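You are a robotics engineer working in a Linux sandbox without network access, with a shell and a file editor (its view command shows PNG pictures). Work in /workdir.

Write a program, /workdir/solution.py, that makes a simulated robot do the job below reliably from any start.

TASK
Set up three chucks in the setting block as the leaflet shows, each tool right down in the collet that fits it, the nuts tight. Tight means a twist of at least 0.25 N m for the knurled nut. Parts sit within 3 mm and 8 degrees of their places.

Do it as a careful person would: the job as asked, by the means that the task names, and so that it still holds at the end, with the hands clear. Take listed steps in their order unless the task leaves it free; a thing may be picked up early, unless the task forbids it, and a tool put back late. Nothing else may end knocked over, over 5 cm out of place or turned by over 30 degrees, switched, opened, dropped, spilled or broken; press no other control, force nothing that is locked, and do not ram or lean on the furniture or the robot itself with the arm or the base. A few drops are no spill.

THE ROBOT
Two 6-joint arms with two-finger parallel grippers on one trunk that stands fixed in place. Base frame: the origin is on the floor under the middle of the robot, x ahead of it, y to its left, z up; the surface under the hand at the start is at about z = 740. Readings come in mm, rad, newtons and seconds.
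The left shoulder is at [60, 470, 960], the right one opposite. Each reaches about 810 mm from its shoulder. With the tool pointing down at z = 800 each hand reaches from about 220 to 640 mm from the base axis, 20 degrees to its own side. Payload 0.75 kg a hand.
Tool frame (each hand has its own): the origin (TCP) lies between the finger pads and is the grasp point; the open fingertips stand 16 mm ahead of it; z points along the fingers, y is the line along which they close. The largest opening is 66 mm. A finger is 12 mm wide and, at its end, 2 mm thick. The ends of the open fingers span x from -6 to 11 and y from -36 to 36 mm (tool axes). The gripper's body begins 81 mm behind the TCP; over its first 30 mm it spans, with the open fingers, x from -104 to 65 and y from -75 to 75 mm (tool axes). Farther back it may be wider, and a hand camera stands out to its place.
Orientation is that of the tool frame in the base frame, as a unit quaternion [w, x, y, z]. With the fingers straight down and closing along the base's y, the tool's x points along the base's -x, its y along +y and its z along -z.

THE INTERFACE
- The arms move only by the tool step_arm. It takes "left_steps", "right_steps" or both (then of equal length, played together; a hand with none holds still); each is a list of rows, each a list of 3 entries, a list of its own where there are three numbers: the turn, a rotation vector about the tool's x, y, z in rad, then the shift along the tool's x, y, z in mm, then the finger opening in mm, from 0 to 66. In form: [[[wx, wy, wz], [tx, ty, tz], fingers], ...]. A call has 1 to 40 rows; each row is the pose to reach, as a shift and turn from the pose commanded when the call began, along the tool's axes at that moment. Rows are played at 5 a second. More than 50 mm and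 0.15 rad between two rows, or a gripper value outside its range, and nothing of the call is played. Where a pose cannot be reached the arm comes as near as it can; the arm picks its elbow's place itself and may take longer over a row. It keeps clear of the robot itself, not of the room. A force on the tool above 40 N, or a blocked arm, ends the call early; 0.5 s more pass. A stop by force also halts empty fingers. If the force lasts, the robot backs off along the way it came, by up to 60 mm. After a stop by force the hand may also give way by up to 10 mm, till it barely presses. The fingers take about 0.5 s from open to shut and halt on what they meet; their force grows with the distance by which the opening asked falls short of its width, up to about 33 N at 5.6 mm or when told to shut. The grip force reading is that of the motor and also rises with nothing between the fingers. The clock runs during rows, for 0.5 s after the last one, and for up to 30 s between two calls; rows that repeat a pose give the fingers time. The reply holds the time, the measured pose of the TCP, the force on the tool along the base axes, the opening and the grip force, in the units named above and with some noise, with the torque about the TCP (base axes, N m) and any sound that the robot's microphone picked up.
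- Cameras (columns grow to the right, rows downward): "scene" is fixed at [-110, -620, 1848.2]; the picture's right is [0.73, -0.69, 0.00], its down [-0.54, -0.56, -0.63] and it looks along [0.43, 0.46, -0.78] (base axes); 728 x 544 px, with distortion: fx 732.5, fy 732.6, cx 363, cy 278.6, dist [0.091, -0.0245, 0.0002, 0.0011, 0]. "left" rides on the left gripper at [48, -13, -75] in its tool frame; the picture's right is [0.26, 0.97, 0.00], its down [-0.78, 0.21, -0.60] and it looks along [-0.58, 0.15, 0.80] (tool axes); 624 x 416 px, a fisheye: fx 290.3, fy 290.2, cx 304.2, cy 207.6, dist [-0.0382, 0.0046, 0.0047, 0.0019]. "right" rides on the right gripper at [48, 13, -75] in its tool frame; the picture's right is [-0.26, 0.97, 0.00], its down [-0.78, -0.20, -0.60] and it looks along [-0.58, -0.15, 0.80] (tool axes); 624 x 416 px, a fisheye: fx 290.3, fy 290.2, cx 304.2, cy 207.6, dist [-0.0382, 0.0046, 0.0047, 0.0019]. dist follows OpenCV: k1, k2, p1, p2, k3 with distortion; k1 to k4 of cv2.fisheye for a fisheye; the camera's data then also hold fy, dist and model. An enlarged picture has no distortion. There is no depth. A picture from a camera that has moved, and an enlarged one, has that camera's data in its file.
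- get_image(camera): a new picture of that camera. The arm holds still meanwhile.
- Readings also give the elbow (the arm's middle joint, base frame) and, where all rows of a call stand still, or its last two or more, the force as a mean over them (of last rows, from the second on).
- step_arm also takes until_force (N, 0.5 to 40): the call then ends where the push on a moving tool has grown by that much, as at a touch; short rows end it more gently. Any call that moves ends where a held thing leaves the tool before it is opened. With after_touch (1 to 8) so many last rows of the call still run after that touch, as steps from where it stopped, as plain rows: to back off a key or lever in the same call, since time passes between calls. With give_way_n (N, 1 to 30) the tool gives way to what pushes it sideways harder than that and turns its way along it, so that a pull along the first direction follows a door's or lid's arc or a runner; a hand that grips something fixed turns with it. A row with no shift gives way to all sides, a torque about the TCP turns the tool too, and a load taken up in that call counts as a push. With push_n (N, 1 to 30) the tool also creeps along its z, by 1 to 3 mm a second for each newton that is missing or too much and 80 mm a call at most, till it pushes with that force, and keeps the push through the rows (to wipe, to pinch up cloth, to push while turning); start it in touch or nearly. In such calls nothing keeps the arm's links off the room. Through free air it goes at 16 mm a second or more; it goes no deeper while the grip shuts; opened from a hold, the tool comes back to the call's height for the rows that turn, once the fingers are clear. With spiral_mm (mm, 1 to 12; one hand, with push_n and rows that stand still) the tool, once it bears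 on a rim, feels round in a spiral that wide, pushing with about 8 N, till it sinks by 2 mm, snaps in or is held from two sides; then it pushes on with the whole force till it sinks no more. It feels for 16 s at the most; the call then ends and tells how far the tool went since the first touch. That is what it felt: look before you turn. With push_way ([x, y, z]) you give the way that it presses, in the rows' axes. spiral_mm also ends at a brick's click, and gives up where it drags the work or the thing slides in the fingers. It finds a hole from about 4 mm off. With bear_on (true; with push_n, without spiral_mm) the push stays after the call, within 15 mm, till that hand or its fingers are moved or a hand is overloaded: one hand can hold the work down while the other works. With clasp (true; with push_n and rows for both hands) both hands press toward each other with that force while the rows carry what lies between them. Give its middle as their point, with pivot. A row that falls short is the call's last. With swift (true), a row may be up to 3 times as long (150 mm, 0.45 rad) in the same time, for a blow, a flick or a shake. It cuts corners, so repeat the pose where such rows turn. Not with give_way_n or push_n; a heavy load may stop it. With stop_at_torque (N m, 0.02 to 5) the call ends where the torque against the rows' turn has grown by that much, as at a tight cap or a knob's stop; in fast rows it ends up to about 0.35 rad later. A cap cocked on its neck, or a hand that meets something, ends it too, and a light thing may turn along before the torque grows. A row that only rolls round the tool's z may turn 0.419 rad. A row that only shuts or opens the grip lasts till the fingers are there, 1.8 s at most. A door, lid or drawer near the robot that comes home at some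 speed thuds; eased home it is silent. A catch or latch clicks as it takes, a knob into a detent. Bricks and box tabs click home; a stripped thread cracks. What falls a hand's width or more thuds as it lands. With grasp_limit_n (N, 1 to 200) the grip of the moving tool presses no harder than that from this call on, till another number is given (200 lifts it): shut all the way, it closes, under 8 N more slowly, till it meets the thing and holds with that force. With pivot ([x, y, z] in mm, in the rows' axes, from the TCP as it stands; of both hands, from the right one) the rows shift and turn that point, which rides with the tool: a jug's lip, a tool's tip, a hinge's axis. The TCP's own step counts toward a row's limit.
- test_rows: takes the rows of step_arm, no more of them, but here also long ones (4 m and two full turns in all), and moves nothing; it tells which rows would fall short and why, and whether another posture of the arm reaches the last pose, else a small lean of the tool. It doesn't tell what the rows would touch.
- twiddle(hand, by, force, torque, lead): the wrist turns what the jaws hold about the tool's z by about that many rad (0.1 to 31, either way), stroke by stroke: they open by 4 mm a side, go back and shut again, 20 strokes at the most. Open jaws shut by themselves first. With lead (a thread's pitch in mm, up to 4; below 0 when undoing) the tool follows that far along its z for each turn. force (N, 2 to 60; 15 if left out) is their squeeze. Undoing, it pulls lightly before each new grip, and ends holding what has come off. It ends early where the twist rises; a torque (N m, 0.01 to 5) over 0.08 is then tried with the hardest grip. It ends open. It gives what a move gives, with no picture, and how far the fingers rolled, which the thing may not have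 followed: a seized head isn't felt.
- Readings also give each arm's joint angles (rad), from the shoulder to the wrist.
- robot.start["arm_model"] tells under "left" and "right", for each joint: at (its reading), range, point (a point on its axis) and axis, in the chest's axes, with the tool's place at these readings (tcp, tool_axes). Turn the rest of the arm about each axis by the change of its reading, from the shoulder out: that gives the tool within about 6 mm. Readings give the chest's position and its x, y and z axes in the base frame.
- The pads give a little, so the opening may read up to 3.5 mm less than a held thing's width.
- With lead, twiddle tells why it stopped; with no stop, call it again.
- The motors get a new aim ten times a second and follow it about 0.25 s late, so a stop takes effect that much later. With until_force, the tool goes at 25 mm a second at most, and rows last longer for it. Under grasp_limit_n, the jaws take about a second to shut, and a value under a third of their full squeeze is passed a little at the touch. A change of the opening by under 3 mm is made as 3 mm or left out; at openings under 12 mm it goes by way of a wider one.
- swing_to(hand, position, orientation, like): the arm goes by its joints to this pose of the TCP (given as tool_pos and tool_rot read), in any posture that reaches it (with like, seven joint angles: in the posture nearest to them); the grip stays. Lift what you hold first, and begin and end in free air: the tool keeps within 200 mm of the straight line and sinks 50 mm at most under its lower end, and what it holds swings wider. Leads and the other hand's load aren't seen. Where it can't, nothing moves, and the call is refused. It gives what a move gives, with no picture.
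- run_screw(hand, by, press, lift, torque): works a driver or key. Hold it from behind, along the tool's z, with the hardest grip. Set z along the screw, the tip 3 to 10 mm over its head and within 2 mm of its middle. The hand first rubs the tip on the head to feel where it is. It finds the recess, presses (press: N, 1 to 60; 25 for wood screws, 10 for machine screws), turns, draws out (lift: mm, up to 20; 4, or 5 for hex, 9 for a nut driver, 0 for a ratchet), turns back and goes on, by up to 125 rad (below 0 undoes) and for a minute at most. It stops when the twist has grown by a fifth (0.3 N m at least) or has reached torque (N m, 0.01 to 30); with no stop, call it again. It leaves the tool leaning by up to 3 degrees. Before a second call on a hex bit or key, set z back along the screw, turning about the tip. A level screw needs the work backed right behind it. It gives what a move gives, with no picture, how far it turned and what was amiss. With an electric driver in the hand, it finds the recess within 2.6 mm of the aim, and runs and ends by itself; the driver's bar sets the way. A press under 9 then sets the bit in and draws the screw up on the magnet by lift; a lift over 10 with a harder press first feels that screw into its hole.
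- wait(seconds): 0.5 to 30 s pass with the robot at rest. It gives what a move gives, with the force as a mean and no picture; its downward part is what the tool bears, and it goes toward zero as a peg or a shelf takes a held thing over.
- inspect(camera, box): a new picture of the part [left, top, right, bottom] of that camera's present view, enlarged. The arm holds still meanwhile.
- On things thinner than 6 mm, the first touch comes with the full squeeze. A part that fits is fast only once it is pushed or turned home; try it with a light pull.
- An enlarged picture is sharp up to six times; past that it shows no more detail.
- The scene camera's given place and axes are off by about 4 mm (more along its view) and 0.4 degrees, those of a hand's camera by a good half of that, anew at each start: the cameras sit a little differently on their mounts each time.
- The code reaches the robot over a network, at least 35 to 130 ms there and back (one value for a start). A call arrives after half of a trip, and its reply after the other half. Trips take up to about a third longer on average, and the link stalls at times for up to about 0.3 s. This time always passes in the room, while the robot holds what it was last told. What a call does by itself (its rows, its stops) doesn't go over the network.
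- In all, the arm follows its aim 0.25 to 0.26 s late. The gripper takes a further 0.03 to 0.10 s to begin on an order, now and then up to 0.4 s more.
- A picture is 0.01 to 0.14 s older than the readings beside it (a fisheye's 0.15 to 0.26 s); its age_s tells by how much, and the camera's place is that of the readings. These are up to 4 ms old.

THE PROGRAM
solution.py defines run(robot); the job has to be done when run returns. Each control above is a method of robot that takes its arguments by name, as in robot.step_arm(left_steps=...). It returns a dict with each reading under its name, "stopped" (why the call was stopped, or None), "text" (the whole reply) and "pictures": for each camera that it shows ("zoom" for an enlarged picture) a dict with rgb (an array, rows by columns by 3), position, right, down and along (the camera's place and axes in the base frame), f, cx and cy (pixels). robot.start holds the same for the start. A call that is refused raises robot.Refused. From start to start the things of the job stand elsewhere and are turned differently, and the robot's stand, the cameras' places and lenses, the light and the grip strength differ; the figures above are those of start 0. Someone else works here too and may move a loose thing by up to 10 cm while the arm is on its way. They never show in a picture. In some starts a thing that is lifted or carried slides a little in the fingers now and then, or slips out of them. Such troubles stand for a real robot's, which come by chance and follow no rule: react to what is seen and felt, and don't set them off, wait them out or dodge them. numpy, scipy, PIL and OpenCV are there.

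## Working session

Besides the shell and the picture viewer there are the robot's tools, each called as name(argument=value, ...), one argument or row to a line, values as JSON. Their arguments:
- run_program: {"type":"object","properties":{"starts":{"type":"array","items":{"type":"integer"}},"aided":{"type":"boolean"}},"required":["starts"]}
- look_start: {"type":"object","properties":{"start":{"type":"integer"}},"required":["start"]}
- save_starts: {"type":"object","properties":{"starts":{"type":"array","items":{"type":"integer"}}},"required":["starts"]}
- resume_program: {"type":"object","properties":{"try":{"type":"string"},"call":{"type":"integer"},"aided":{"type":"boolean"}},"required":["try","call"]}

Start 0 reads:
clock: 0.0
left_tool_pos: [285.5, 45.6, 1037.3]
left_tool_rot: [-0.006, 0.002, 1.0, 0.011]
left_wrist_force: [-0.2, -0.8, -0.6]
left_ft_torque: [0.01, 0.0, 0.02]
left_finger_gap: 65.9
left_finger_force: 0.0
left_joint angles: [1.082, 0.464, 0.0, 0.988, 0.002, 1.714, 1.079]
left_elbow: [148.0, 304.2, 1201.9]
right_tool_pos: [359.4, -213.9, 1052.1]
right_tool_rot: [-0.007, -0.001, 1.0, -0.007]
right_wrist_force: [-0.6, 0.3, -0.4]
right_ft_torque: [-0.01, 0.02, 0.03]
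right_finger_gap: 65.9
right_finger_force: 0.0
right_joint angles: [0.709, 0.129, 0.0, 1.433, -0.002, 1.599, 0.705]
right_elbow: [134.1, -406.2, 1250.0]
chest position: [-0.1, 0.0, 960.0]
chest axes: [[1.0, 0.0, 0.0], [0.0, 1.0, 0.0], [0.0, 0.0, 1.0]]
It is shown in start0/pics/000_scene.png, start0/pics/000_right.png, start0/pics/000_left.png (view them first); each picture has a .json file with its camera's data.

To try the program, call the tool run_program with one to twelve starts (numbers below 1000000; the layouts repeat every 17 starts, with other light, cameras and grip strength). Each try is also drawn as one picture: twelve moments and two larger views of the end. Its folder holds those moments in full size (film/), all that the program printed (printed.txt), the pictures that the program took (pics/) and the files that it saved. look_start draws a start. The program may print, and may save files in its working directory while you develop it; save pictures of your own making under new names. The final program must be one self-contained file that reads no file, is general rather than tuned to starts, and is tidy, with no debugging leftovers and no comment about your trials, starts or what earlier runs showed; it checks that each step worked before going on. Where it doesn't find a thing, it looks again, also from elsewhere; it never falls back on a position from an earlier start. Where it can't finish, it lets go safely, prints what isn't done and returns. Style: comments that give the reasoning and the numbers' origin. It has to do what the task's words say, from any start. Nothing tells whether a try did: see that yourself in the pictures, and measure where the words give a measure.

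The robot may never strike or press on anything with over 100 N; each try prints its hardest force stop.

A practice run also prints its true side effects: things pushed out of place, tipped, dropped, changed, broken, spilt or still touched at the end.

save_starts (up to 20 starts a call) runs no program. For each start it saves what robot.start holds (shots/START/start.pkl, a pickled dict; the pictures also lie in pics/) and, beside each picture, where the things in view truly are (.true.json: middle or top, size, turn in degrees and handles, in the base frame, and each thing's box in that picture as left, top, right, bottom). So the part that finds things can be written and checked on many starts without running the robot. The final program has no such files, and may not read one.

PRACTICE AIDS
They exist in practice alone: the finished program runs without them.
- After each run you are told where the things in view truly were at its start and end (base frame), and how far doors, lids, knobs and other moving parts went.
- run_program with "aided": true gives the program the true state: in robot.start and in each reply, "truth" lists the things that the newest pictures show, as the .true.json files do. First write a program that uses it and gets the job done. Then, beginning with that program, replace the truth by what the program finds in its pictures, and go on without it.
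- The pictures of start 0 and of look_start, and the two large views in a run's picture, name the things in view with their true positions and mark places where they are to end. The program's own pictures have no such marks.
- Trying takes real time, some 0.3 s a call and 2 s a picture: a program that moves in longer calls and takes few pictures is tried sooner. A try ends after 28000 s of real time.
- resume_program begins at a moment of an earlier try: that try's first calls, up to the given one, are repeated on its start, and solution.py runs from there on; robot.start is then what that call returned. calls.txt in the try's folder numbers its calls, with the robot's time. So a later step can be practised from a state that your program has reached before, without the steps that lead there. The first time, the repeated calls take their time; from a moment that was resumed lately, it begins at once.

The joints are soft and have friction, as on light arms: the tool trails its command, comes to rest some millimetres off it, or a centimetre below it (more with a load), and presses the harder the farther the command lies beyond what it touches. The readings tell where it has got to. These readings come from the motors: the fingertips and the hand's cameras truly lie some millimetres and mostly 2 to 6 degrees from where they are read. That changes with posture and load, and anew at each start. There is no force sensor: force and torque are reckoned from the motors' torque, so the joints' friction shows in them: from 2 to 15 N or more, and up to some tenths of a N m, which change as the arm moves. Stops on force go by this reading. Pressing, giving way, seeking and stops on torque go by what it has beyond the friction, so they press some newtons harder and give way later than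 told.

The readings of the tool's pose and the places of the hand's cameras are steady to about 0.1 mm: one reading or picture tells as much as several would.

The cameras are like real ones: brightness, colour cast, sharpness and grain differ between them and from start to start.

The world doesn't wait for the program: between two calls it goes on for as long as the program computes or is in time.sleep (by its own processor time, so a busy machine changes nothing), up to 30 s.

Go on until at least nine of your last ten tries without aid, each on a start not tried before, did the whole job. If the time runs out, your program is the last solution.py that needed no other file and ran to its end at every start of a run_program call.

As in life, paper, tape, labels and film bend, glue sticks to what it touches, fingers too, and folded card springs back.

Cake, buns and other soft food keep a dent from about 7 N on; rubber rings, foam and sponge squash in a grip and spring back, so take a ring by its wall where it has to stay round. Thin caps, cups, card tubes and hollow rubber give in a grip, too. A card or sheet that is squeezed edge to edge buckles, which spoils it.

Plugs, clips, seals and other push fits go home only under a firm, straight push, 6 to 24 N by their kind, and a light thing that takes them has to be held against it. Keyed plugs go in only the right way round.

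```bash
cd /workdir; ls -laR . | head -60; for f in start0/pics/*.json; do echo $f; cat $f; echo; done; nproc; free -g; python3 -c "import cv2, scipy, numpy; print(cv2.__version__, scipy.__version__, numpy.__version__)"; pip list 2>/dev/null
```

```text
.:
total 16
drwxr-xr-x  4 agent agent 4096 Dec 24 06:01 .
drwxr-xr-x 22 root  root  4096 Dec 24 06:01 ..
drwxr-xr-x  2 agent agent 4096 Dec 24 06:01 pics
drwxr-xr-x  3 agent agent 4096 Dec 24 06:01 start0

./pics:
total 8
drwxr-xr-x 2 agent agent 4096 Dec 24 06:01 .
drwxr-xr-x 4 agent agent 4096 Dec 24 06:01 ..

./start0:
total 12
drwxr-xr-x 3 agent agent 4096 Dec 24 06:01 .
drwxr-xr-x 4 agent agent 4096 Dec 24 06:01 ..
drwxr-xr-x 2 agent agent 4096 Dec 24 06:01 pics

./start0/pics:
total 1448
drwxr-xr-x 2 agent agent   4096 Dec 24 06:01 .
drwxr-xr-x 3 agent agent   4096 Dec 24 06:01 ..
-rw-r--r-- 1 agent agent    269 Jan  1  1970 000_left.json
-rw-r--r-- 1 agent agent 424036 Jan  1  1970 000_left.png
-rw-r--r-- 1 agent agent    275 Jan  1  1970 000_right.json
-rw-r--r-- 1 agent agent 359744 Jan  1  1970 000_right.png
-rw-r--r-- 1 agent agent    275 Jan  1  1970 000_scene.json
-rw-r--r-- 1 agent agent 675507 Jan  1  1970 000_scene.png
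start0/pics/000_left.json
{"position": [239.3, 31.3, 1113.2], "right": [-0.2542, 0.9669, 0.021], "down": [0.7819, 0.1927, 0.5929], "along": [0.5692, 0.1673, -0.805], "f": 290.3, "cx": 304.2, "cy": 207.6, "fy": 290.2, "dist": [-0.0382, 0.0046, 0.0047, 0.0019], "model": "fisheye", "age_s": 0.241}
start0/pics/000_right.json
{"position": [311.8, -200.7, 1127.3], "right": [0.2521, 0.9675, -0.0188], "down": [0.7836, -0.1927, 0.5907], "along": [0.5678, -0.1637, -0.8067], "f": 290.3, "cx": 304.2, "cy": 207.6, "fy": 290.2, "dist": [-0.0382, 0.0046, 0.0047, 0.0019], "model": "fisheye", "age_s": 0.204}
start0/pics/000_scene.json
{"position": [-110.0, -620.0, 1848.2], "right": [0.7252, -0.6886, 0.0], "down": [-0.5352, -0.5636, -0.6292], "along": [0.4332, 0.4563, -0.7773], "f": 732.5, "cx": 363.0, "cy": 278.6, "fy": 732.6, "dist": [0.091, -0.0245, 0.0002, 0.0011, 0], "model": "radial", "age_s": 0.102}
2
               total        used        free      shared  buff/cache   available
Mem:               3           0           3           0           0           3
Swap:              0           0           0
4.12.0 1.16.1 2.3.5
```

View /workdir/start0/pics/000_scene.png

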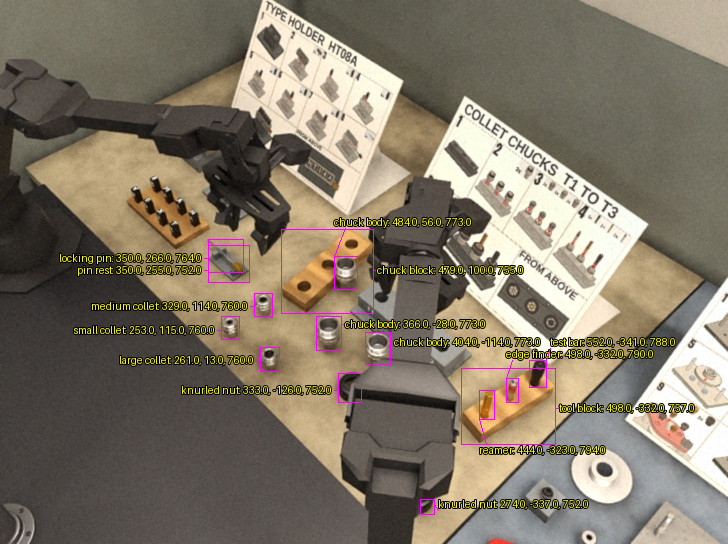

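View /workdir/start0/pics/000_right.png

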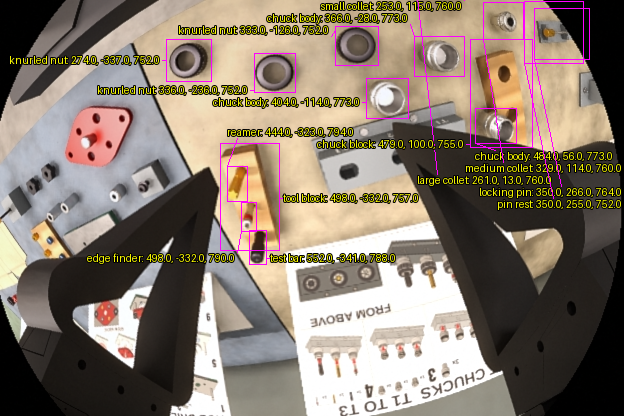

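View /workdir/start0/pics/000_left.png

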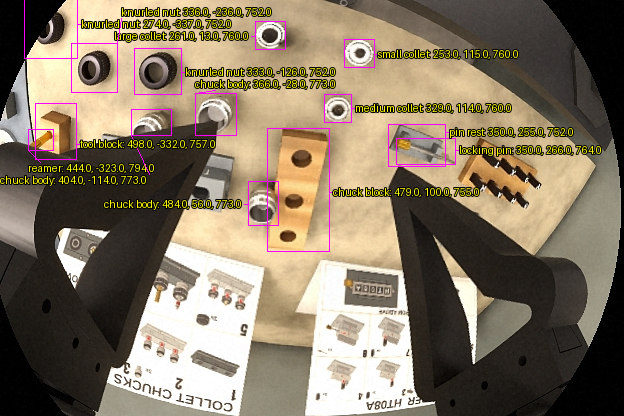

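save_starts(
  starts=[0,1,2,3,4,5,6,7,8,9,10,11,12,13,14,15,16],
)

```text
shots/0: start.pkl, pics/000_scene.true.json, pics/000_right.true.json, pics/000_left.true.json
shots/1: start.pkl, pics/000_scene.true.json, pics/000_right.true.json, pics/000_left.true.json
shots/2: start.pkl, pics/000_scene.true.json, pics/000_right.true.json, pics/000_left.true.json
shots/3: start.pkl, pics/000_scene.true.json, pics/000_right.true.json, pics/000_left.true.json
shots/4: start.pkl, pics/000_scene.true.json, pics/000_right.true.json, pics/000_left.true.json
shots/5: start.pkl, pics/000_scene.true.json, pics/000_right.true.json, pics/000_left.true.json
shots/6: start.pkl, pics/000_scene.true.json, pics/000_right.true.json, pics/000_left.true.json
shots/7: start.pkl, pics/000_scene.true.json, pics/000_right.true.json, pics/000_left.true.json
shots/8: start.pkl, pics/000_scene.true.json, pics/000_right.true.json, pics/000_left.true.json
shots/9: start.pkl, pics/000_scene.true.json, pics/000_right.true.json, pics/000_left.true.json
shots/10: start.pkl, pics/000_scene.true.json, pics/000_right.true.json, pics/000_left.true.json
shots/11: start.pkl, pics/000_scene.true.json, pics/000_right.true.json, pics/000_left.true.json
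shots/12: start.pkl, pics/000_scene.true.json, pics/000_right.true.json, pics/000_left.true.json
shots/13: start.pkl, pics/000_scene.true.json, pics/000_right.true.json, pics/000_left.true.json
shots/14: start.pkl, pics/000_scene.true.json, pics/000_right.true.json, pics/000_left.true.json
shots/15: start.pkl, pics/000_scene.true.json, pics/000_right.true.json, pics/000_left.true.json
shots/16: start.pkl, pics/000_scene.true.json, pics/000_right.true.json, pics/000_left.true.json
```

```bash
cd /workdir; ls -R shots | head -30; cat shots/0/pics/*scene*.true.json; python3 -c "
import pickle
d=pickle.load(open('shots/0/start.pkl','rb'))
for k,v in d.items():
    if k=='pictures':
        for c,p in v.items(): print(c,{a:(b.shape if a=='rgb' else b) for a,b in p.items()})
    else: print(k,':',v)
"
```

```text
shots:
0
1
10
11
12
13
14
15
16
2
3
4
5
6
7
8
9

shots/0:
pics
start.pkl

shots/0/pics:
000_left.json
000_left.png
000_left.true.json
000_right.json
000_right.png
000_right.true.json
{"time_s": 0.0, "things": [{"name": "chuck body", "centre": [366.0, -28.0, 773.0], "size": [42.0, 42.0, 66.0], "yaw": 127.0, "tilt": 0, "foot_top_z": [740.0, 806.0], "box": [316, 316, 341, 350]}, {"name": "small collet", "centre": [253.0, 115.0, 760.0], "size": [32.0, 32.0, 40.0], "yaw": -25.0, "tilt": 0, "foot_top_z": [740.0, 780.0], "box": [221, 316, 239, 339]}, {"name": "edge finder", "centre": [498.0, -332.0, 790.0], "size": [13.0, 13.0, 88.0], "yaw": -99.0, "tilt": 0, "foot_top_z": [746.0, 834.0], "box": [506, 378, 518, 402]}, {"name": "chuck body", "centre": [484.0, 56.0, 773.0], "size": [42.0, 42.0, 66.0], "yaw": 146.0, "tilt": 0, "foot_top_z": [740.0, 806.0], "box": [334, 256, 357, 289]}, {"name": "medium collet", "centre": [329.0, 114.0, 760.0], "size": [32.0, 32.0, 40.0], "yaw":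 -135.0, "tilt": 0, "foot_top_z": [740.0, 780.0], "box": [254, 293, 272, 316]}, {"name": "reamer", "centre": [444.0, -323.0, 794.0], "size": [14.0, 14.0, 96.0], "yaw": -99.0, "tilt": 0, "foot_top_z": [746.0, 842.0], "box": [479, 390, 494, 419]}, {"name": "chuck body", "centre": [404.0, -114.0, 773.0], "size": [42.0, 42.0, 66.0], "yaw": 67.0, "tilt": 0, "foot_top_z": [740.0, 806.0], "box": [365, 332, 390, 364]}, {"name": "large collet", "centre": [261.0, 13.0, 760.0], "size": [32.0, 32.0, 40.0], "yaw": 49.0, "tilt": 0, "foot_top_z": [740.0, 780.0], "box": [260, 347, 279, 371]}, {"name": "test bar", "centre": [552.0, -341.0, 788.0], "size": [20.0, 20.0, 84.0], "yaw": -99.0, "tilt": 0, "foot_top_z": [746.0, 830.0], "box": [529, 360, 546, 387]}, {"name": "knurled nut", "centre": [333.0, -126.0, 752.0], "size": [50.0, 50.0, 24.0], "yaw": -95.0, "tilt": 0, "foot_top_z": [740.0, 764.0], "box": [338, 373, 361, 402]}, {"name": "knurled nut", "centre": [336.0, -236.0, 752.0], "size": [50.0, 50.0, 24.0], "yaw": 63.0, "tilt": 0, "foot_top_z": [740.0, 764.0]}, {"name": "knurled nut", "centre": [274.0, -337.0, 752.0], "size": [50.0, 50.0, 24.0], "yaw": -81.0, "tilt": 0, "foot_top_z": [740.0, 764.0], "box": [420, 499, 434, 514]}, {"name": "locking pin", "centre": [350.0, 266.0, 764.0], "size": [108.0, 14.0, 14.0], "yaw": -90.0, "tilt": 0, "foot_top_z": [757.0, 771.0], "box": [208, 239, 243, 272]}, {"name": "chuck block", "centre": [479.0, 100.0, 755.0], "size": [60.0, 200.0, 30.0], "yaw": -83.0, "tilt": 0, "foot_top_z": [740.0, 770.0], "box": [281, 229, 373, 313]}, {"name": "tool block", "centre": [498.0, -332.0, 757.0], "size": [48.0, 160.0, 34.0], "yaw": -99.0, "tilt": 0, "foot_top_z": [740.0, 774.0], "box": [461, 368, 555, 444]}, {"name": "pin rest", "centre": [350.0, 255.0, 752.0],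 "size": [80.0, 40.0, 24.0], "yaw": -90.0, "tilt": 0, "foot_top_z": [740.0, 764.0], "box": [208, 245, 249, 282]}]}stopped : None
text : clock: 0.0
left_tool_pos: [285.5, 45.6, 1037.3]
left_tool_rot: [-0.006, 0.002, 1.0, 0.011]
left_wrist_force: [-0.2, -0.8, -0.6]
left_ft_torque: [0.01, 0.0, 0.02]
left_finger_gap: 65.9
left_finger_force: 0.0
left_joint angles: [1.082, 0.464, 0.0, 0.988, 0.002, 1.714, 1.079]
left_elbow: [148.0, 304.2, 1201.9]
right_tool_pos: [359.4, -213.9, 1052.1]
right_tool_rot: [-0.007, -0.001, 1.0, -0.007]
right_wrist_force: [-0.6, 0.3, -0.4]
right_ft_torque: [-0.01, 0.02, 0.03]
right_finger_gap: 65.9
right_finger_force: 0.0
right_joint angles: [0.709, 0.129, 0.0, 1.433, -0.002, 1.599, 0.705]
right_elbow: [134.1, -406.2, 1250.0]
chest position: [-0.1, 0.0, 960.0]
chest axes: [[1.0, 0.0, 0.0], [0.0, 1.0, 0.0], [0.0, 0.0, 1.0]]
clock : 0.0
left_tool_pos : [285.5, 45.6, 1037.3]
left_tool_rot : [-0.006, 0.002, 1.0, 0.011]
left_wrist_force : [-0.2, -0.8, -0.6]
left_ft_torque : [0.01, 0.0, 0.02]
left_finger_gap : 65.9
left_finger_force : 0.0
left_joint angles : [1.082, 0.464, 0.0, 0.988, 0.002, 1.714, 1.079]
left_elbow : [148.0, 304.2, 1201.9]
right_tool_pos : [359.4, -213.9, 1052.1]
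right_tool_rot : [-0.007, -0.001, 1.0, -0.007]
right_wrist_force : [-0.6, 0.3, -0.4]
right_ft_torque : [-0.01, 0.02, 0.03]
right_finger_gap : 65.9
right_finger_force : 0.0
right_joint angles : [0.709, 0.129, 0.0, 1.433, -0.002, 1.599, 0.705]
right_elbow : [134.1, -406.2, 1250.0]
chest position : [-0.1, 0.0, 960.0]
chest axes : [[1.0, 0.0, 0.0], [0.0, 1.0, 0.0], [0.0, 0.0, 1.0]]
scene {'position': array([-110. , -620. , 1848.2]), 'right': array([ 0.7252, -0.6886,  0.    ]), 'down': array([-0.5352, -0.5636, -0.6292]), 'along': array([ 0.4332,  0.4563, -0.7773]), 'f': 732.5, 'cx': 363.0, 'cy': 278.6, 'fy': 732.6, 'dist': array([ 0.091 , -0.0245,  0.0002,  0.0011,  0.    ]), 'model': 'radial', 'age_s': 0.102, 'rgb': (544, 728, 3)}
right {'position': array([ 311.8, -200.7, 1127.3]), 'right': array([ 0.2521,  0.9675, -0.0188]), 'down': array([ 0.7836, -0.1927,  0.5907]), 'along': array([ 0.5678, -0.1637, -0.8067]), 'f': 290.3, 'cx': 304.2, 'cy': 207.6, 'fy': 290.2, 'dist': array([-0.0382,  0.0046,  0.0047,  0.0019]), 'model': 'fisheye', 'age_s': 0.204, 'rgb': (416, 624, 3)}
left {'position': array([ 239.3,   31.3, 1113.2]), 'right': array([-0.2542,  0.9669,  0.021 ]), 'down': array([0.7819, 0.1927, 0.5929]), 'along': array([ 0.5692,  0.1673, -0.805 ]), 'f': 290.3, 'cx': 304.2, 'cy': 207.6, 'fy': 290.2, 'dist': array([-0.0382,  0.0046,  0.0047,  0.0019]), 'model': 'fisheye', 'age_s': 0.241, 'rgb': (416, 624, 3)}
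arm_model : {'left': {'at': [1.08193, 0.46461, 0.0, 0.98768, 0.00122, 1.71339, 1.07844], 'range': [[-3.05433, 3.05433], [-1.81514, 1.22173], [0.0, 0.0], [0.03491, 3.10669], [-3.05433, 3.05433], [-1.8326, 2.19911], [-3.05433, 3.05433]], 'point': [[60.0, 470.0, -48.1], [60.0, 470.0, 0.0], [60.0, 470.0, 0.0], [148.1, 304.3, 241.5], [241.4, 129.0, 265.2], [288.0, 41.3, 277.0], [286.7, 43.5, 172.3]], 'axis': [[0.0, 0.0, -1.0], [0.8829, 0.4696, 0.0], [0.0, 0.0, 0.0], [0.8829, 0.4696, 0.0], [-0.4663, 0.8767, -0.1183], [0.883, 0.4695, -0.0011], [0.0123, -0.0207, 0.9997]], 'slides': [False, False, False, False, False, False, False], 'tcp': [285.6, 45.4, 77.3], 'tool_axes': [[-0.9999, 0.0027, 0.0115], [0.003, 0.9998, 0.0207], [-0.0115, 0.0207, -0.9997]]}, 'right': {'at': [0.7086, 0.12985, 0.0, 1.43361, -0.00175, 1.59855, 0.70511], 'range': [[-3.05433, 3.05433], [-1.81514, 1.22173], [0.0, 0.0], [0.03491, 3.10669], [-3.05433, 3.05433], [-1.8326, 2.19911], [-3.05433, 3.05433]], 'point': [[60.0, -470.0, -48.0], [60.0, -470.0, 0.0], [60.0, -470.0, 0.0], [134.3, -406.3, 289.8], [286.2, -276.1, 291.2], [362.1, -211.1, 291.9], [360.6, -212.6, 187.2]], 'axis': [[0.0, 0.0, 1.0], [-0.6507, 0.7593, 0.0], [0.0, 0.0, 0.0], [-0.6507, 0.7593, 0.0], [0.7593, 0.6507, 0.0073], [-0.6507, 0.7593, -0.0018], [-0.0145, -0.0147, -0.9998]], 'slides': [False, False, False, False, False, False, False], 'tcp': [359.3, -214.0, 92.2], 'tool_axes': [[-0.9999, -0.0026, 0.0137], [-0.0028, 0.9999, -0.0147], [-0.0137, -0.0147, -0.9998]]}}
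```

```bash
cd /workdir; python3 - <<'E'
import json,pickle
from PIL import Image
for s in range(17):
    d={}
    for c in ['scene','left','right']:
        for t in json.load(open(f'shots/{s}/pics/000_{c}.true.json'))['things']:
            d[(t['name'],tuple(t['centre']))]=t
    st=pickle.load(open(f'shots/{s}/start.pkl','rb'))
    print('start',s,st['left_tool_pos'],st['right_tool_pos'],st['chest position'], st['arm_model']['left']['point'][1], st['pictures']['scene']['position'])
    for k in sorted(d):
        t=d[k]; print('   ',t['name'],t['centre'],t['size'],t['yaw'])
    if s>2: break
ims=[Image.open(f'shots/{s}/pics/000_scene.png') for s in range(17)]
for k in range(3):
    W=Image.new('RGB',(728*3,544*2))
    for i,im in enumerate(ims[k*6:k*6+6]): W.paste(im,(728*(i%3),544*(i//3)))
    W.save(f'/tmp/sc{k}.png')
E
```

```text
start 0 [285.5, 45.6, 1037.3] [359.4, -213.9, 1052.1] [-0.1, 0.0, 960.0] [60.0, 470.0, 0.0] [-110.  -620.  1848.2]
    chuck block [479.0, 100.0, 755.0] [60.0, 200.0, 30.0] -83.0
    chuck body [366.0, -28.0, 773.0] [42.0, 42.0, 66.0] 127.0
    chuck body [404.0, -114.0, 773.0] [42.0, 42.0, 66.0] 67.0
    chuck body [484.0, 56.0, 773.0] [42.0, 42.0, 66.0] 146.0
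    edge finder [498.0, -332.0, 790.0] [13.0, 13.0, 88.0] -99.0
    knurled nut [274.0, -337.0, 752.0] [50.0, 50.0, 24.0] -81.0
    knurled nut [333.0, -126.0, 752.0] [50.0, 50.0, 24.0] -95.0
    knurled nut [336.0, -236.0, 752.0] [50.0, 50.0, 24.0] 63.0
    large collet [261.0, 13.0, 760.0] [32.0, 32.0, 40.0] 49.0
    locking pin [350.0, 266.0, 764.0] [108.0, 14.0, 14.0] -90.0
    medium collet [329.0, 114.0, 760.0] [32.0, 32.0, 40.0] -135.0
    pin rest [350.0, 255.0, 752.0] [80.0, 40.0, 24.0] -90.0
    reamer [444.0, -323.0, 794.0] [14.0, 14.0, 96.0] -99.0
    small collet [253.0, 115.0, 760.0] [32.0, 32.0, 40.0] -25.0
    test bar [552.0, -341.0, 788.0] [20.0, 20.0, 84.0] -99.0
    tool block [498.0, -332.0, 757.0] [48.0, 160.0, 34.0] -99.0
start 1 [330.2, 127.2, 1030.8] [333.9, -112.3, 999.6] [0.0, -0.0, 959.9] [60.0, 470.0, 0.0] [ 146.1 -602.5 1459.1]
    chuck block [575.0, 82.0, 755.0] [60.0, 200.0, 30.0] -90.0
    chuck body [481.0, -145.0, 773.0] [42.0, 42.0, 66.0] -8.0
    chuck body [539.0, 196.0, 773.0] [42.0, 42.0, 66.0] -88.0
    chuck body [620.0, 207.0, 773.0] [42.0, 42.0, 66.0] -138.0
    edge finder [507.0, -313.0, 790.0] [13.0, 13.0, 88.0] -115.0
    knurled nut [369.0, -232.0, 752.0] [50.0, 50.0, 24.0] 63.0
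    knurled nut [373.0, -339.0, 752.0] [50.0, 50.0, 24.0] -54.0
    knurled nut [411.0, -117.0, 752.0] [50.0, 50.0, 24.0] 4.0
    large collet [482.0, -81.0, 760.0] [32.0, 32.0, 40.0] 17.0
    locking pin [450.0, 266.0, 764.0] [108.0, 14.0, 14.0] -90.0
    medium collet [368.0, 52.0, 760.0] [32.0, 32.0, 40.0] 75.0
    pin rest [450.0, 255.0, 752.0] [80.0, 40.0, 24.0] -90.0
    reamer [457.0, -290.0, 794.0] [14.0, 14.0, 96.0] -115.0
    small collet [439.0, 70.0, 760.0] [32.0, 32.0, 40.0] -79.0
    test bar [556.0, -337.0, 788.0] [20.0, 20.0, 84.0] -115.0
    tool block [507.0, -313.0, 757.0] [48.0, 160.0, 34.0] -115.0
start 2 [379.2, 288.2, 1019.3] [349.1, -37.6, 984.4] [0.0, 0.1, 960.0] [60.0, 470.0, 0.0] [ 316.5 -655.7 1440.1]
    chuck block [525.0, 182.0, 755.0] [60.0, 200.0, 30.0] -90.0
    chuck body [481.0, 266.0, 773.0] [42.0, 42.0, 66.0] 106.0
    chuck body [597.0, 272.0, 773.0] [42.0, 42.0, 66.0] -84.0
    chuck body [602.0, 43.0, 773.0] [42.0, 42.0, 66.0] 144.0
    edge finder [543.0, -201.0, 790.0] [13.0, 13.0, 88.0] -70.0
    knurled nut [325.0, 24.0, 752.0] [50.0, 50.0, 24.0] -61.0
    knurled nut [373.0, -149.0, 752.0] [50.0, 50.0, 24.0] 47.0
    knurled nut [385.0, -61.0, 752.0] [50.0, 50.0, 24.0] -94.0
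    large collet [436.0, 5.0, 760.0] [32.0, 32.0, 40.0] -156.0
    letter t type [367.0, 481.0, 767.0] [14.0, 14.0, 43.0] -90.0
    locking pin [400.0, 366.0, 764.0] [108.0, 14.0, 14.0] -90.0
    medium collet [330.0, 214.0, 760.0] [32.0, 32.0, 40.0] 8.0
    pin rest [400.0, 355.0, 752.0] [80.0, 40.0, 24.0] -90.0
    reamer [492.0, -220.0, 794.0] [14.0, 14.0, 96.0] -70.0
    small collet [458.0, 104.0, 760.0] [32.0, 32.0, 40.0] 34.0
    test bar [595.0, -182.0, 788.0] [20.0, 20.0, 84.0] -70.0
start 3 [374.7, 184.4, 1003.1] [331.0, -120.8, 994.5] [-0.0, -0.2, 959.9] [60.0, 470.0, 0.0] [ 328.6 -716.8 1364. ]
    chuck block [525.0, 232.0, 755.0] [60.0, 200.0, 30.0] -90.0
    chuck body [405.0, -23.0, 773.0] [42.0, 42.0, 66.0] 90.0
    chuck body [423.0, 43.0, 773.0] [42.0, 42.0, 66.0] -157.0
    chuck body [624.0, -51.0, 773.0] [42.0, 42.0, 66.0] 43.0
    edge finder [504.0, -170.0, 790.0] [13.0, 13.0, 88.0] -59.0
    knurled nut [304.0, -18.0, 752.0] [50.0, 50.0, 24.0] -81.0
    knurled nut [337.0, -186.0, 752.0] [50.0, 50.0, 24.0] -28.0
    knurled nut [363.0, -92.0, 752.0] [50.0, 50.0, 24.0] -1.0
    large collet [343.0, 211.0, 760.0] [32.0, 32.0, 40.0] 8.0
    locator screw [458.0, -325.0, 767.0] [18.0, 18.0, 43.0] -90.0
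    locking pin [400.0, 416.0, 764.0] [108.0, 14.0, 14.0] -90.0
    medium collet [322.0, 160.0, 760.0] [32.0, 32.0, 40.0] 94.0
    reamer [457.0, -198.0, 794.0] [14.0, 14.0, 96.0] -59.0
    small collet [393.0, 135.0, 760.0] [32.0, 32.0, 40.0] -159.0
    test bar [551.0, -141.0, 788.0] [20.0, 20.0, 84.0] -59.0
    tool block [504.0, -170.0, 757.0] [48.0, 160.0, 34.0] -59.0
```

View /tmp/sc0.png

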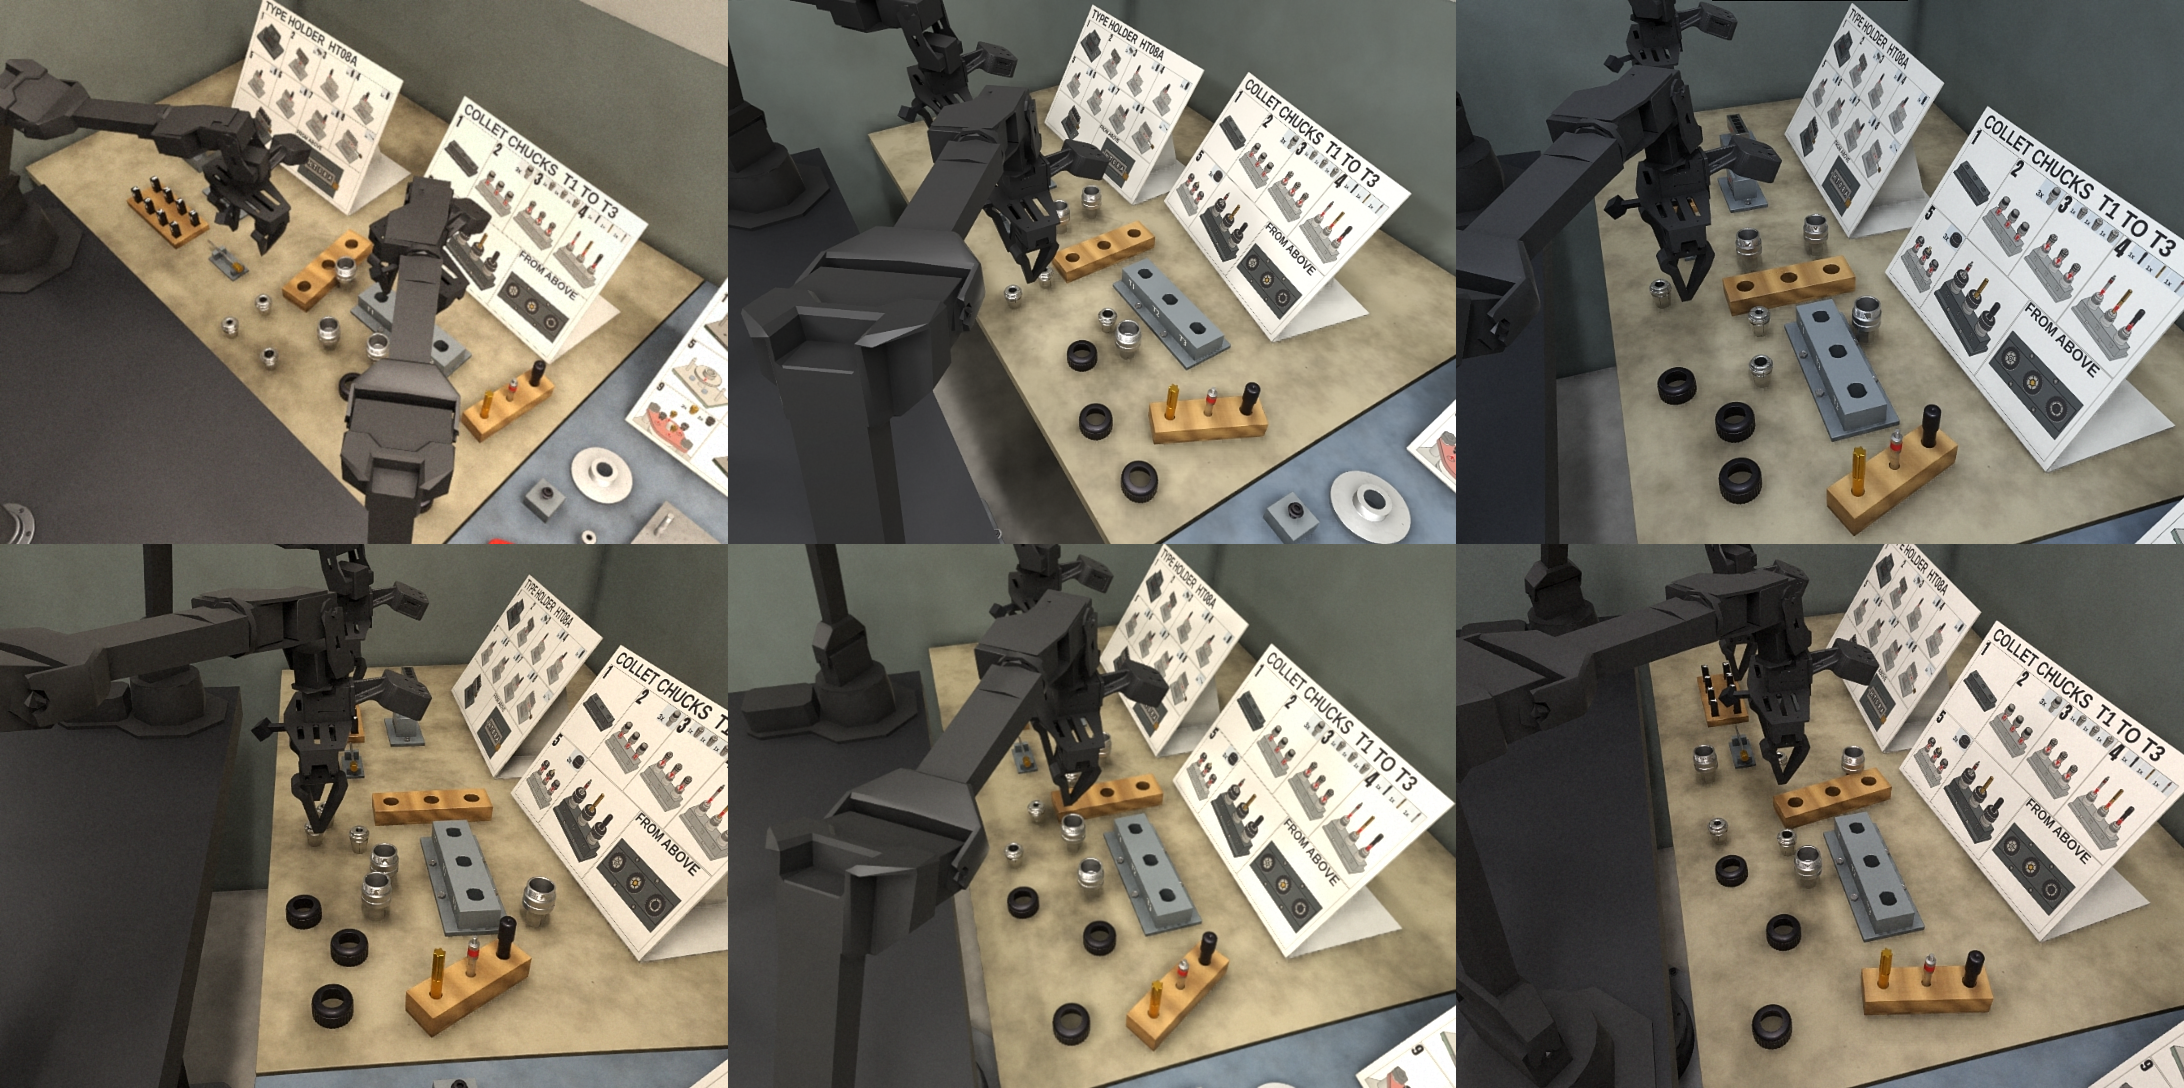

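```bash
cd /workdir; cat > solution.py <<'E'
def run(robot):
    print(robot.inspect(camera='scene', box=[420,100,728,480])['text'])
    for b in ([470,120,600,260],[560,160,728,330],[420,220,570,380],[510,300,660,440],[330,280,450,450],[370,390,520,540],[270,290,400,400],[260,200,400,280],[210,350,330,510]):
        r=robot.inspect(camera='scene', box=b)
        print({k:v for k,v in r['pictures']['zoom'].items() if k!='rgb'}, r['pictures']['zoom']['rgb'].shape, list(r['pictures']))
E
```

```text
(no output)
```

run_program(
  starts=[2],
)

```text
start 2: the program ran to its end; ended at 1 s after 10 calls; force stops 0; side effects: none; picture: runs/002_start2/film.png
truly, at the start (base frame, mm): chuck body middle [602.0, 43.0, 773.0], turned 144.0 degrees; small collet middle [458.0, 104.0, 760.0], turned 34.0 degrees; edge finder middle [543.0, -201.0, 790.0], turned -70.0 degrees; chuck body middle [597.0, 272.0, 773.0], turned -84.0 degrees; medium collet middle [330.0, 214.0, 760.0], turned 8.0 degrees; reamer middle [492.0, -220.0, 794.0], turned -70.0 degrees; chuck body middle [481.0, 266.0, 773.0], turned 106.0 degrees; large collet middle [436.0, 5.0, 760.0], turned -156.0 degrees; test bar middle [595.0, -182.0, 788.0], turned -70.0 degrees; knurled nut middle [325.0, 24.0, 752.0], turned -61.0 degrees; knurled nut middle [385.0, -61.0, 752.0], turned -94.0 degrees; knurled nut middle [373.0, -149.0, 752.0], turned 47.0 degrees; locking pin middle [400.0, 366.0, 764.0], turned -90.0 degrees; pin rest middle [400.0, 355.0, 752.0], turned -90.0 degrees; letter t type middle [367.0, 481.0, 767.0], turned -90.0 degrees; chuck block middle [525.0, 182.0, 755.0], turned -90.0 degrees
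truly, at the end (base frame, mm): chuck body middle [602.0, 43.0, 773.0], turned 144.0 degrees; small collet middle [458.0, 104.0, 760.0], turned 34.0 degrees; edge finder middle [543.0, -201.0, 790.0], turned -70.0 degrees; chuck body middle [597.0, 272.0, 773.0], turned -84.0 degrees; medium collet middle [330.0, 214.0, 760.0], turned 8.0 degrees; reamer middle [492.0, -220.0, 794.0], turned -70.0 degrees; chuck body middle [481.0, 266.0, 773.0], turned 106.0 degrees; large collet middle [436.0, 5.0, 760.0], turned -156.0 degrees; test bar middle [595.0, -182.0, 788.0], turned -70.0 degrees; knurled nut middle [325.0, 24.0, 752.0], turned -61.0 degrees; knurled nut middle [385.0, -61.0, 752.0], turned -94.0 degrees; knurled nut middle [373.0, -149.0, 752.0], turned 47.0 degrees; locking pin middle [400.0, 366.0, 764.0], turned -90.0 degrees; pin rest middle [400.0, 355.0, 752.0], turned -90.0 degrees; letter t type middle [367.0, 481.0, 767.0], turned -90.0 degrees; letter h type middle [413.0, 481.0, 767.0], turned -90.0 degrees
1.44 times; it has an f, cx and cy of its own
{'position': array([ 316.5, -655.7, 1440.1]), 'right': array([ 0.9523, -0.3051,  0.    ]), 'down': array([-0.1883, -0.5876, -0.787 ]), 'along': array([ 0.2401,  0.7494, -0.617 ]), 'f': 2731.8, 'cx': -300.5, 'cy': 614.5, 'age_s': 0.109} (543, 728, 3) ['zoom']
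{'position': array([ 316.5, -655.7, 1440.1]), 'right': array([ 0.9523, -0.3051,  0.    ]), 'down': array([-0.1883, -0.5876, -0.787 ]), 'along': array([ 0.2401,  0.7494, -0.617 ]), 'f': 2257.4, 'cx': -459.3, 'cy': 378.4, 'age_s': 0.092} (543, 728, 3) ['zoom']
{'position': array([ 316.5, -655.7, 1440.1]), 'right': array([ 0.9523, -0.3051,  0.    ]), 'down': array([-0.1883, -0.5876, -0.787 ]), 'along': array([ 0.2401,  0.7494, -0.617 ]), 'f': 2380.8, 'cx': -81.6, 'cy': 199.0, 'age_s': 0.095} (543, 728, 3) ['zoom']
{'position': array([ 316.5, -655.7, 1440.1]), 'right': array([ 0.9523, -0.3051,  0.    ]), 'down': array([-0.1883, -0.5876, -0.787 ]), 'along': array([ 0.2401,  0.7494, -0.617 ]), 'f': 2736.5, 'cx': -491.5, 'cy': -82.5, 'age_s': 0.079} (543, 728, 3) ['zoom']
{'position': array([ 316.5, -655.7, 1440.1]), 'right': array([ 0.9523, -0.3051,  0.    ]), 'down': array([-0.1883, -0.5876, -0.787 ]), 'along': array([ 0.2401,  0.7494, -0.617 ]), 'f': 2247.8, 'cx': 277.6, 'cy': -4.5, 'age_s': 0.072} (543, 728, 3) ['zoom']
{'position': array([ 316.5, -655.7, 1440.1]), 'right': array([ 0.9523, -0.3051,  0.    ]), 'down': array([-0.1883, -0.5876, -0.787 ]), 'along': array([ 0.2401,  0.7494, -0.617 ]), 'f': 2574.8, 'cx': 64.9, 'cy': -406.9, 'age_s': 0.065} (543, 728, 3) ['zoom']
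{'position': array([ 316.5, -655.7, 1440.1]), 'right': array([ 0.9523, -0.3051,  0.    ]), 'down': array([-0.1883, -0.5876, -0.787 ]), 'along': array([ 0.2401,  0.7494, -0.617 ]), 'f': 3466.0, 'cx': 502.2, 'cy': -56.5, 'age_s': 0.059} (543, 728, 3) ['zoom']
{'position': array([ 316.5, -655.7, 1440.1]), 'right': array([ 0.9523, -0.3051,  0.    ]), 'down': array([-0.1883, -0.5876, -0.787 ]), 'along': array([ 0.2401,  0.7494, -0.617 ]), 'f': 3644.7, 'cx': 535.4, 'cy': 472.0, 'age_s': 0.109} (543, 728, 3) ['zoom']
{'position': array([ 316.5, -655.7, 1440.1]), 'right': array([ 0.9523, -0.3051,  0.    ]), 'down': array([-0.1883, -0.5876, -0.787 ]), 'along': array([ 0.2401,  0.7494, -0.617 ]), 'f': 2403.9, 'cx': 681.6, 'cy': -244.0, 'age_s': 0.102} (543, 728, 3) ['zoom']
```

```bash
cd /workdir; ls runs/002_start2 runs/002_start2/pics; python3 - <<'E'
from PIL import Image
import glob
f=sorted(glob.glob('runs/002_start2/pics/*zoom.png'))
W=Image.new('RGB',(728*2,544*2))
for i,p in enumerate(f[1:5]): W.paste(Image.open(p),(728*(i%2),544*(i//2)))
W.save('/tmp/a.png')
W=Image.new('RGB',(728*2,544*2))
for i,p in enumerate([f[5],f[6],f[7],f[9]]): W.paste(Image.open(p),(728*(i%2),544*(i//2)))
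W.save('/tmp/b.png')
E
```

```text
runs/002_start2:
calls.txt
film
film.png
pics
printed.txt
solution.py

runs/002_start2/pics:
000_left.json
000_left.png
000_right.json
000_right.png
000_scene.json
000_scene.png
001_zoom.json
001_zoom.png
002_zoom.json
002_zoom.png
003_zoom.json
003_zoom.png
004_zoom.json
004_zoom.png
005_zoom.json
005_zoom.png
006_zoom.json
006_zoom.png
007_zoom.json
007_zoom.png
008_zoom.json
008_zoom.png
009_zoom.json
009_zoom.png
010_zoom.json
010_zoom.png
```

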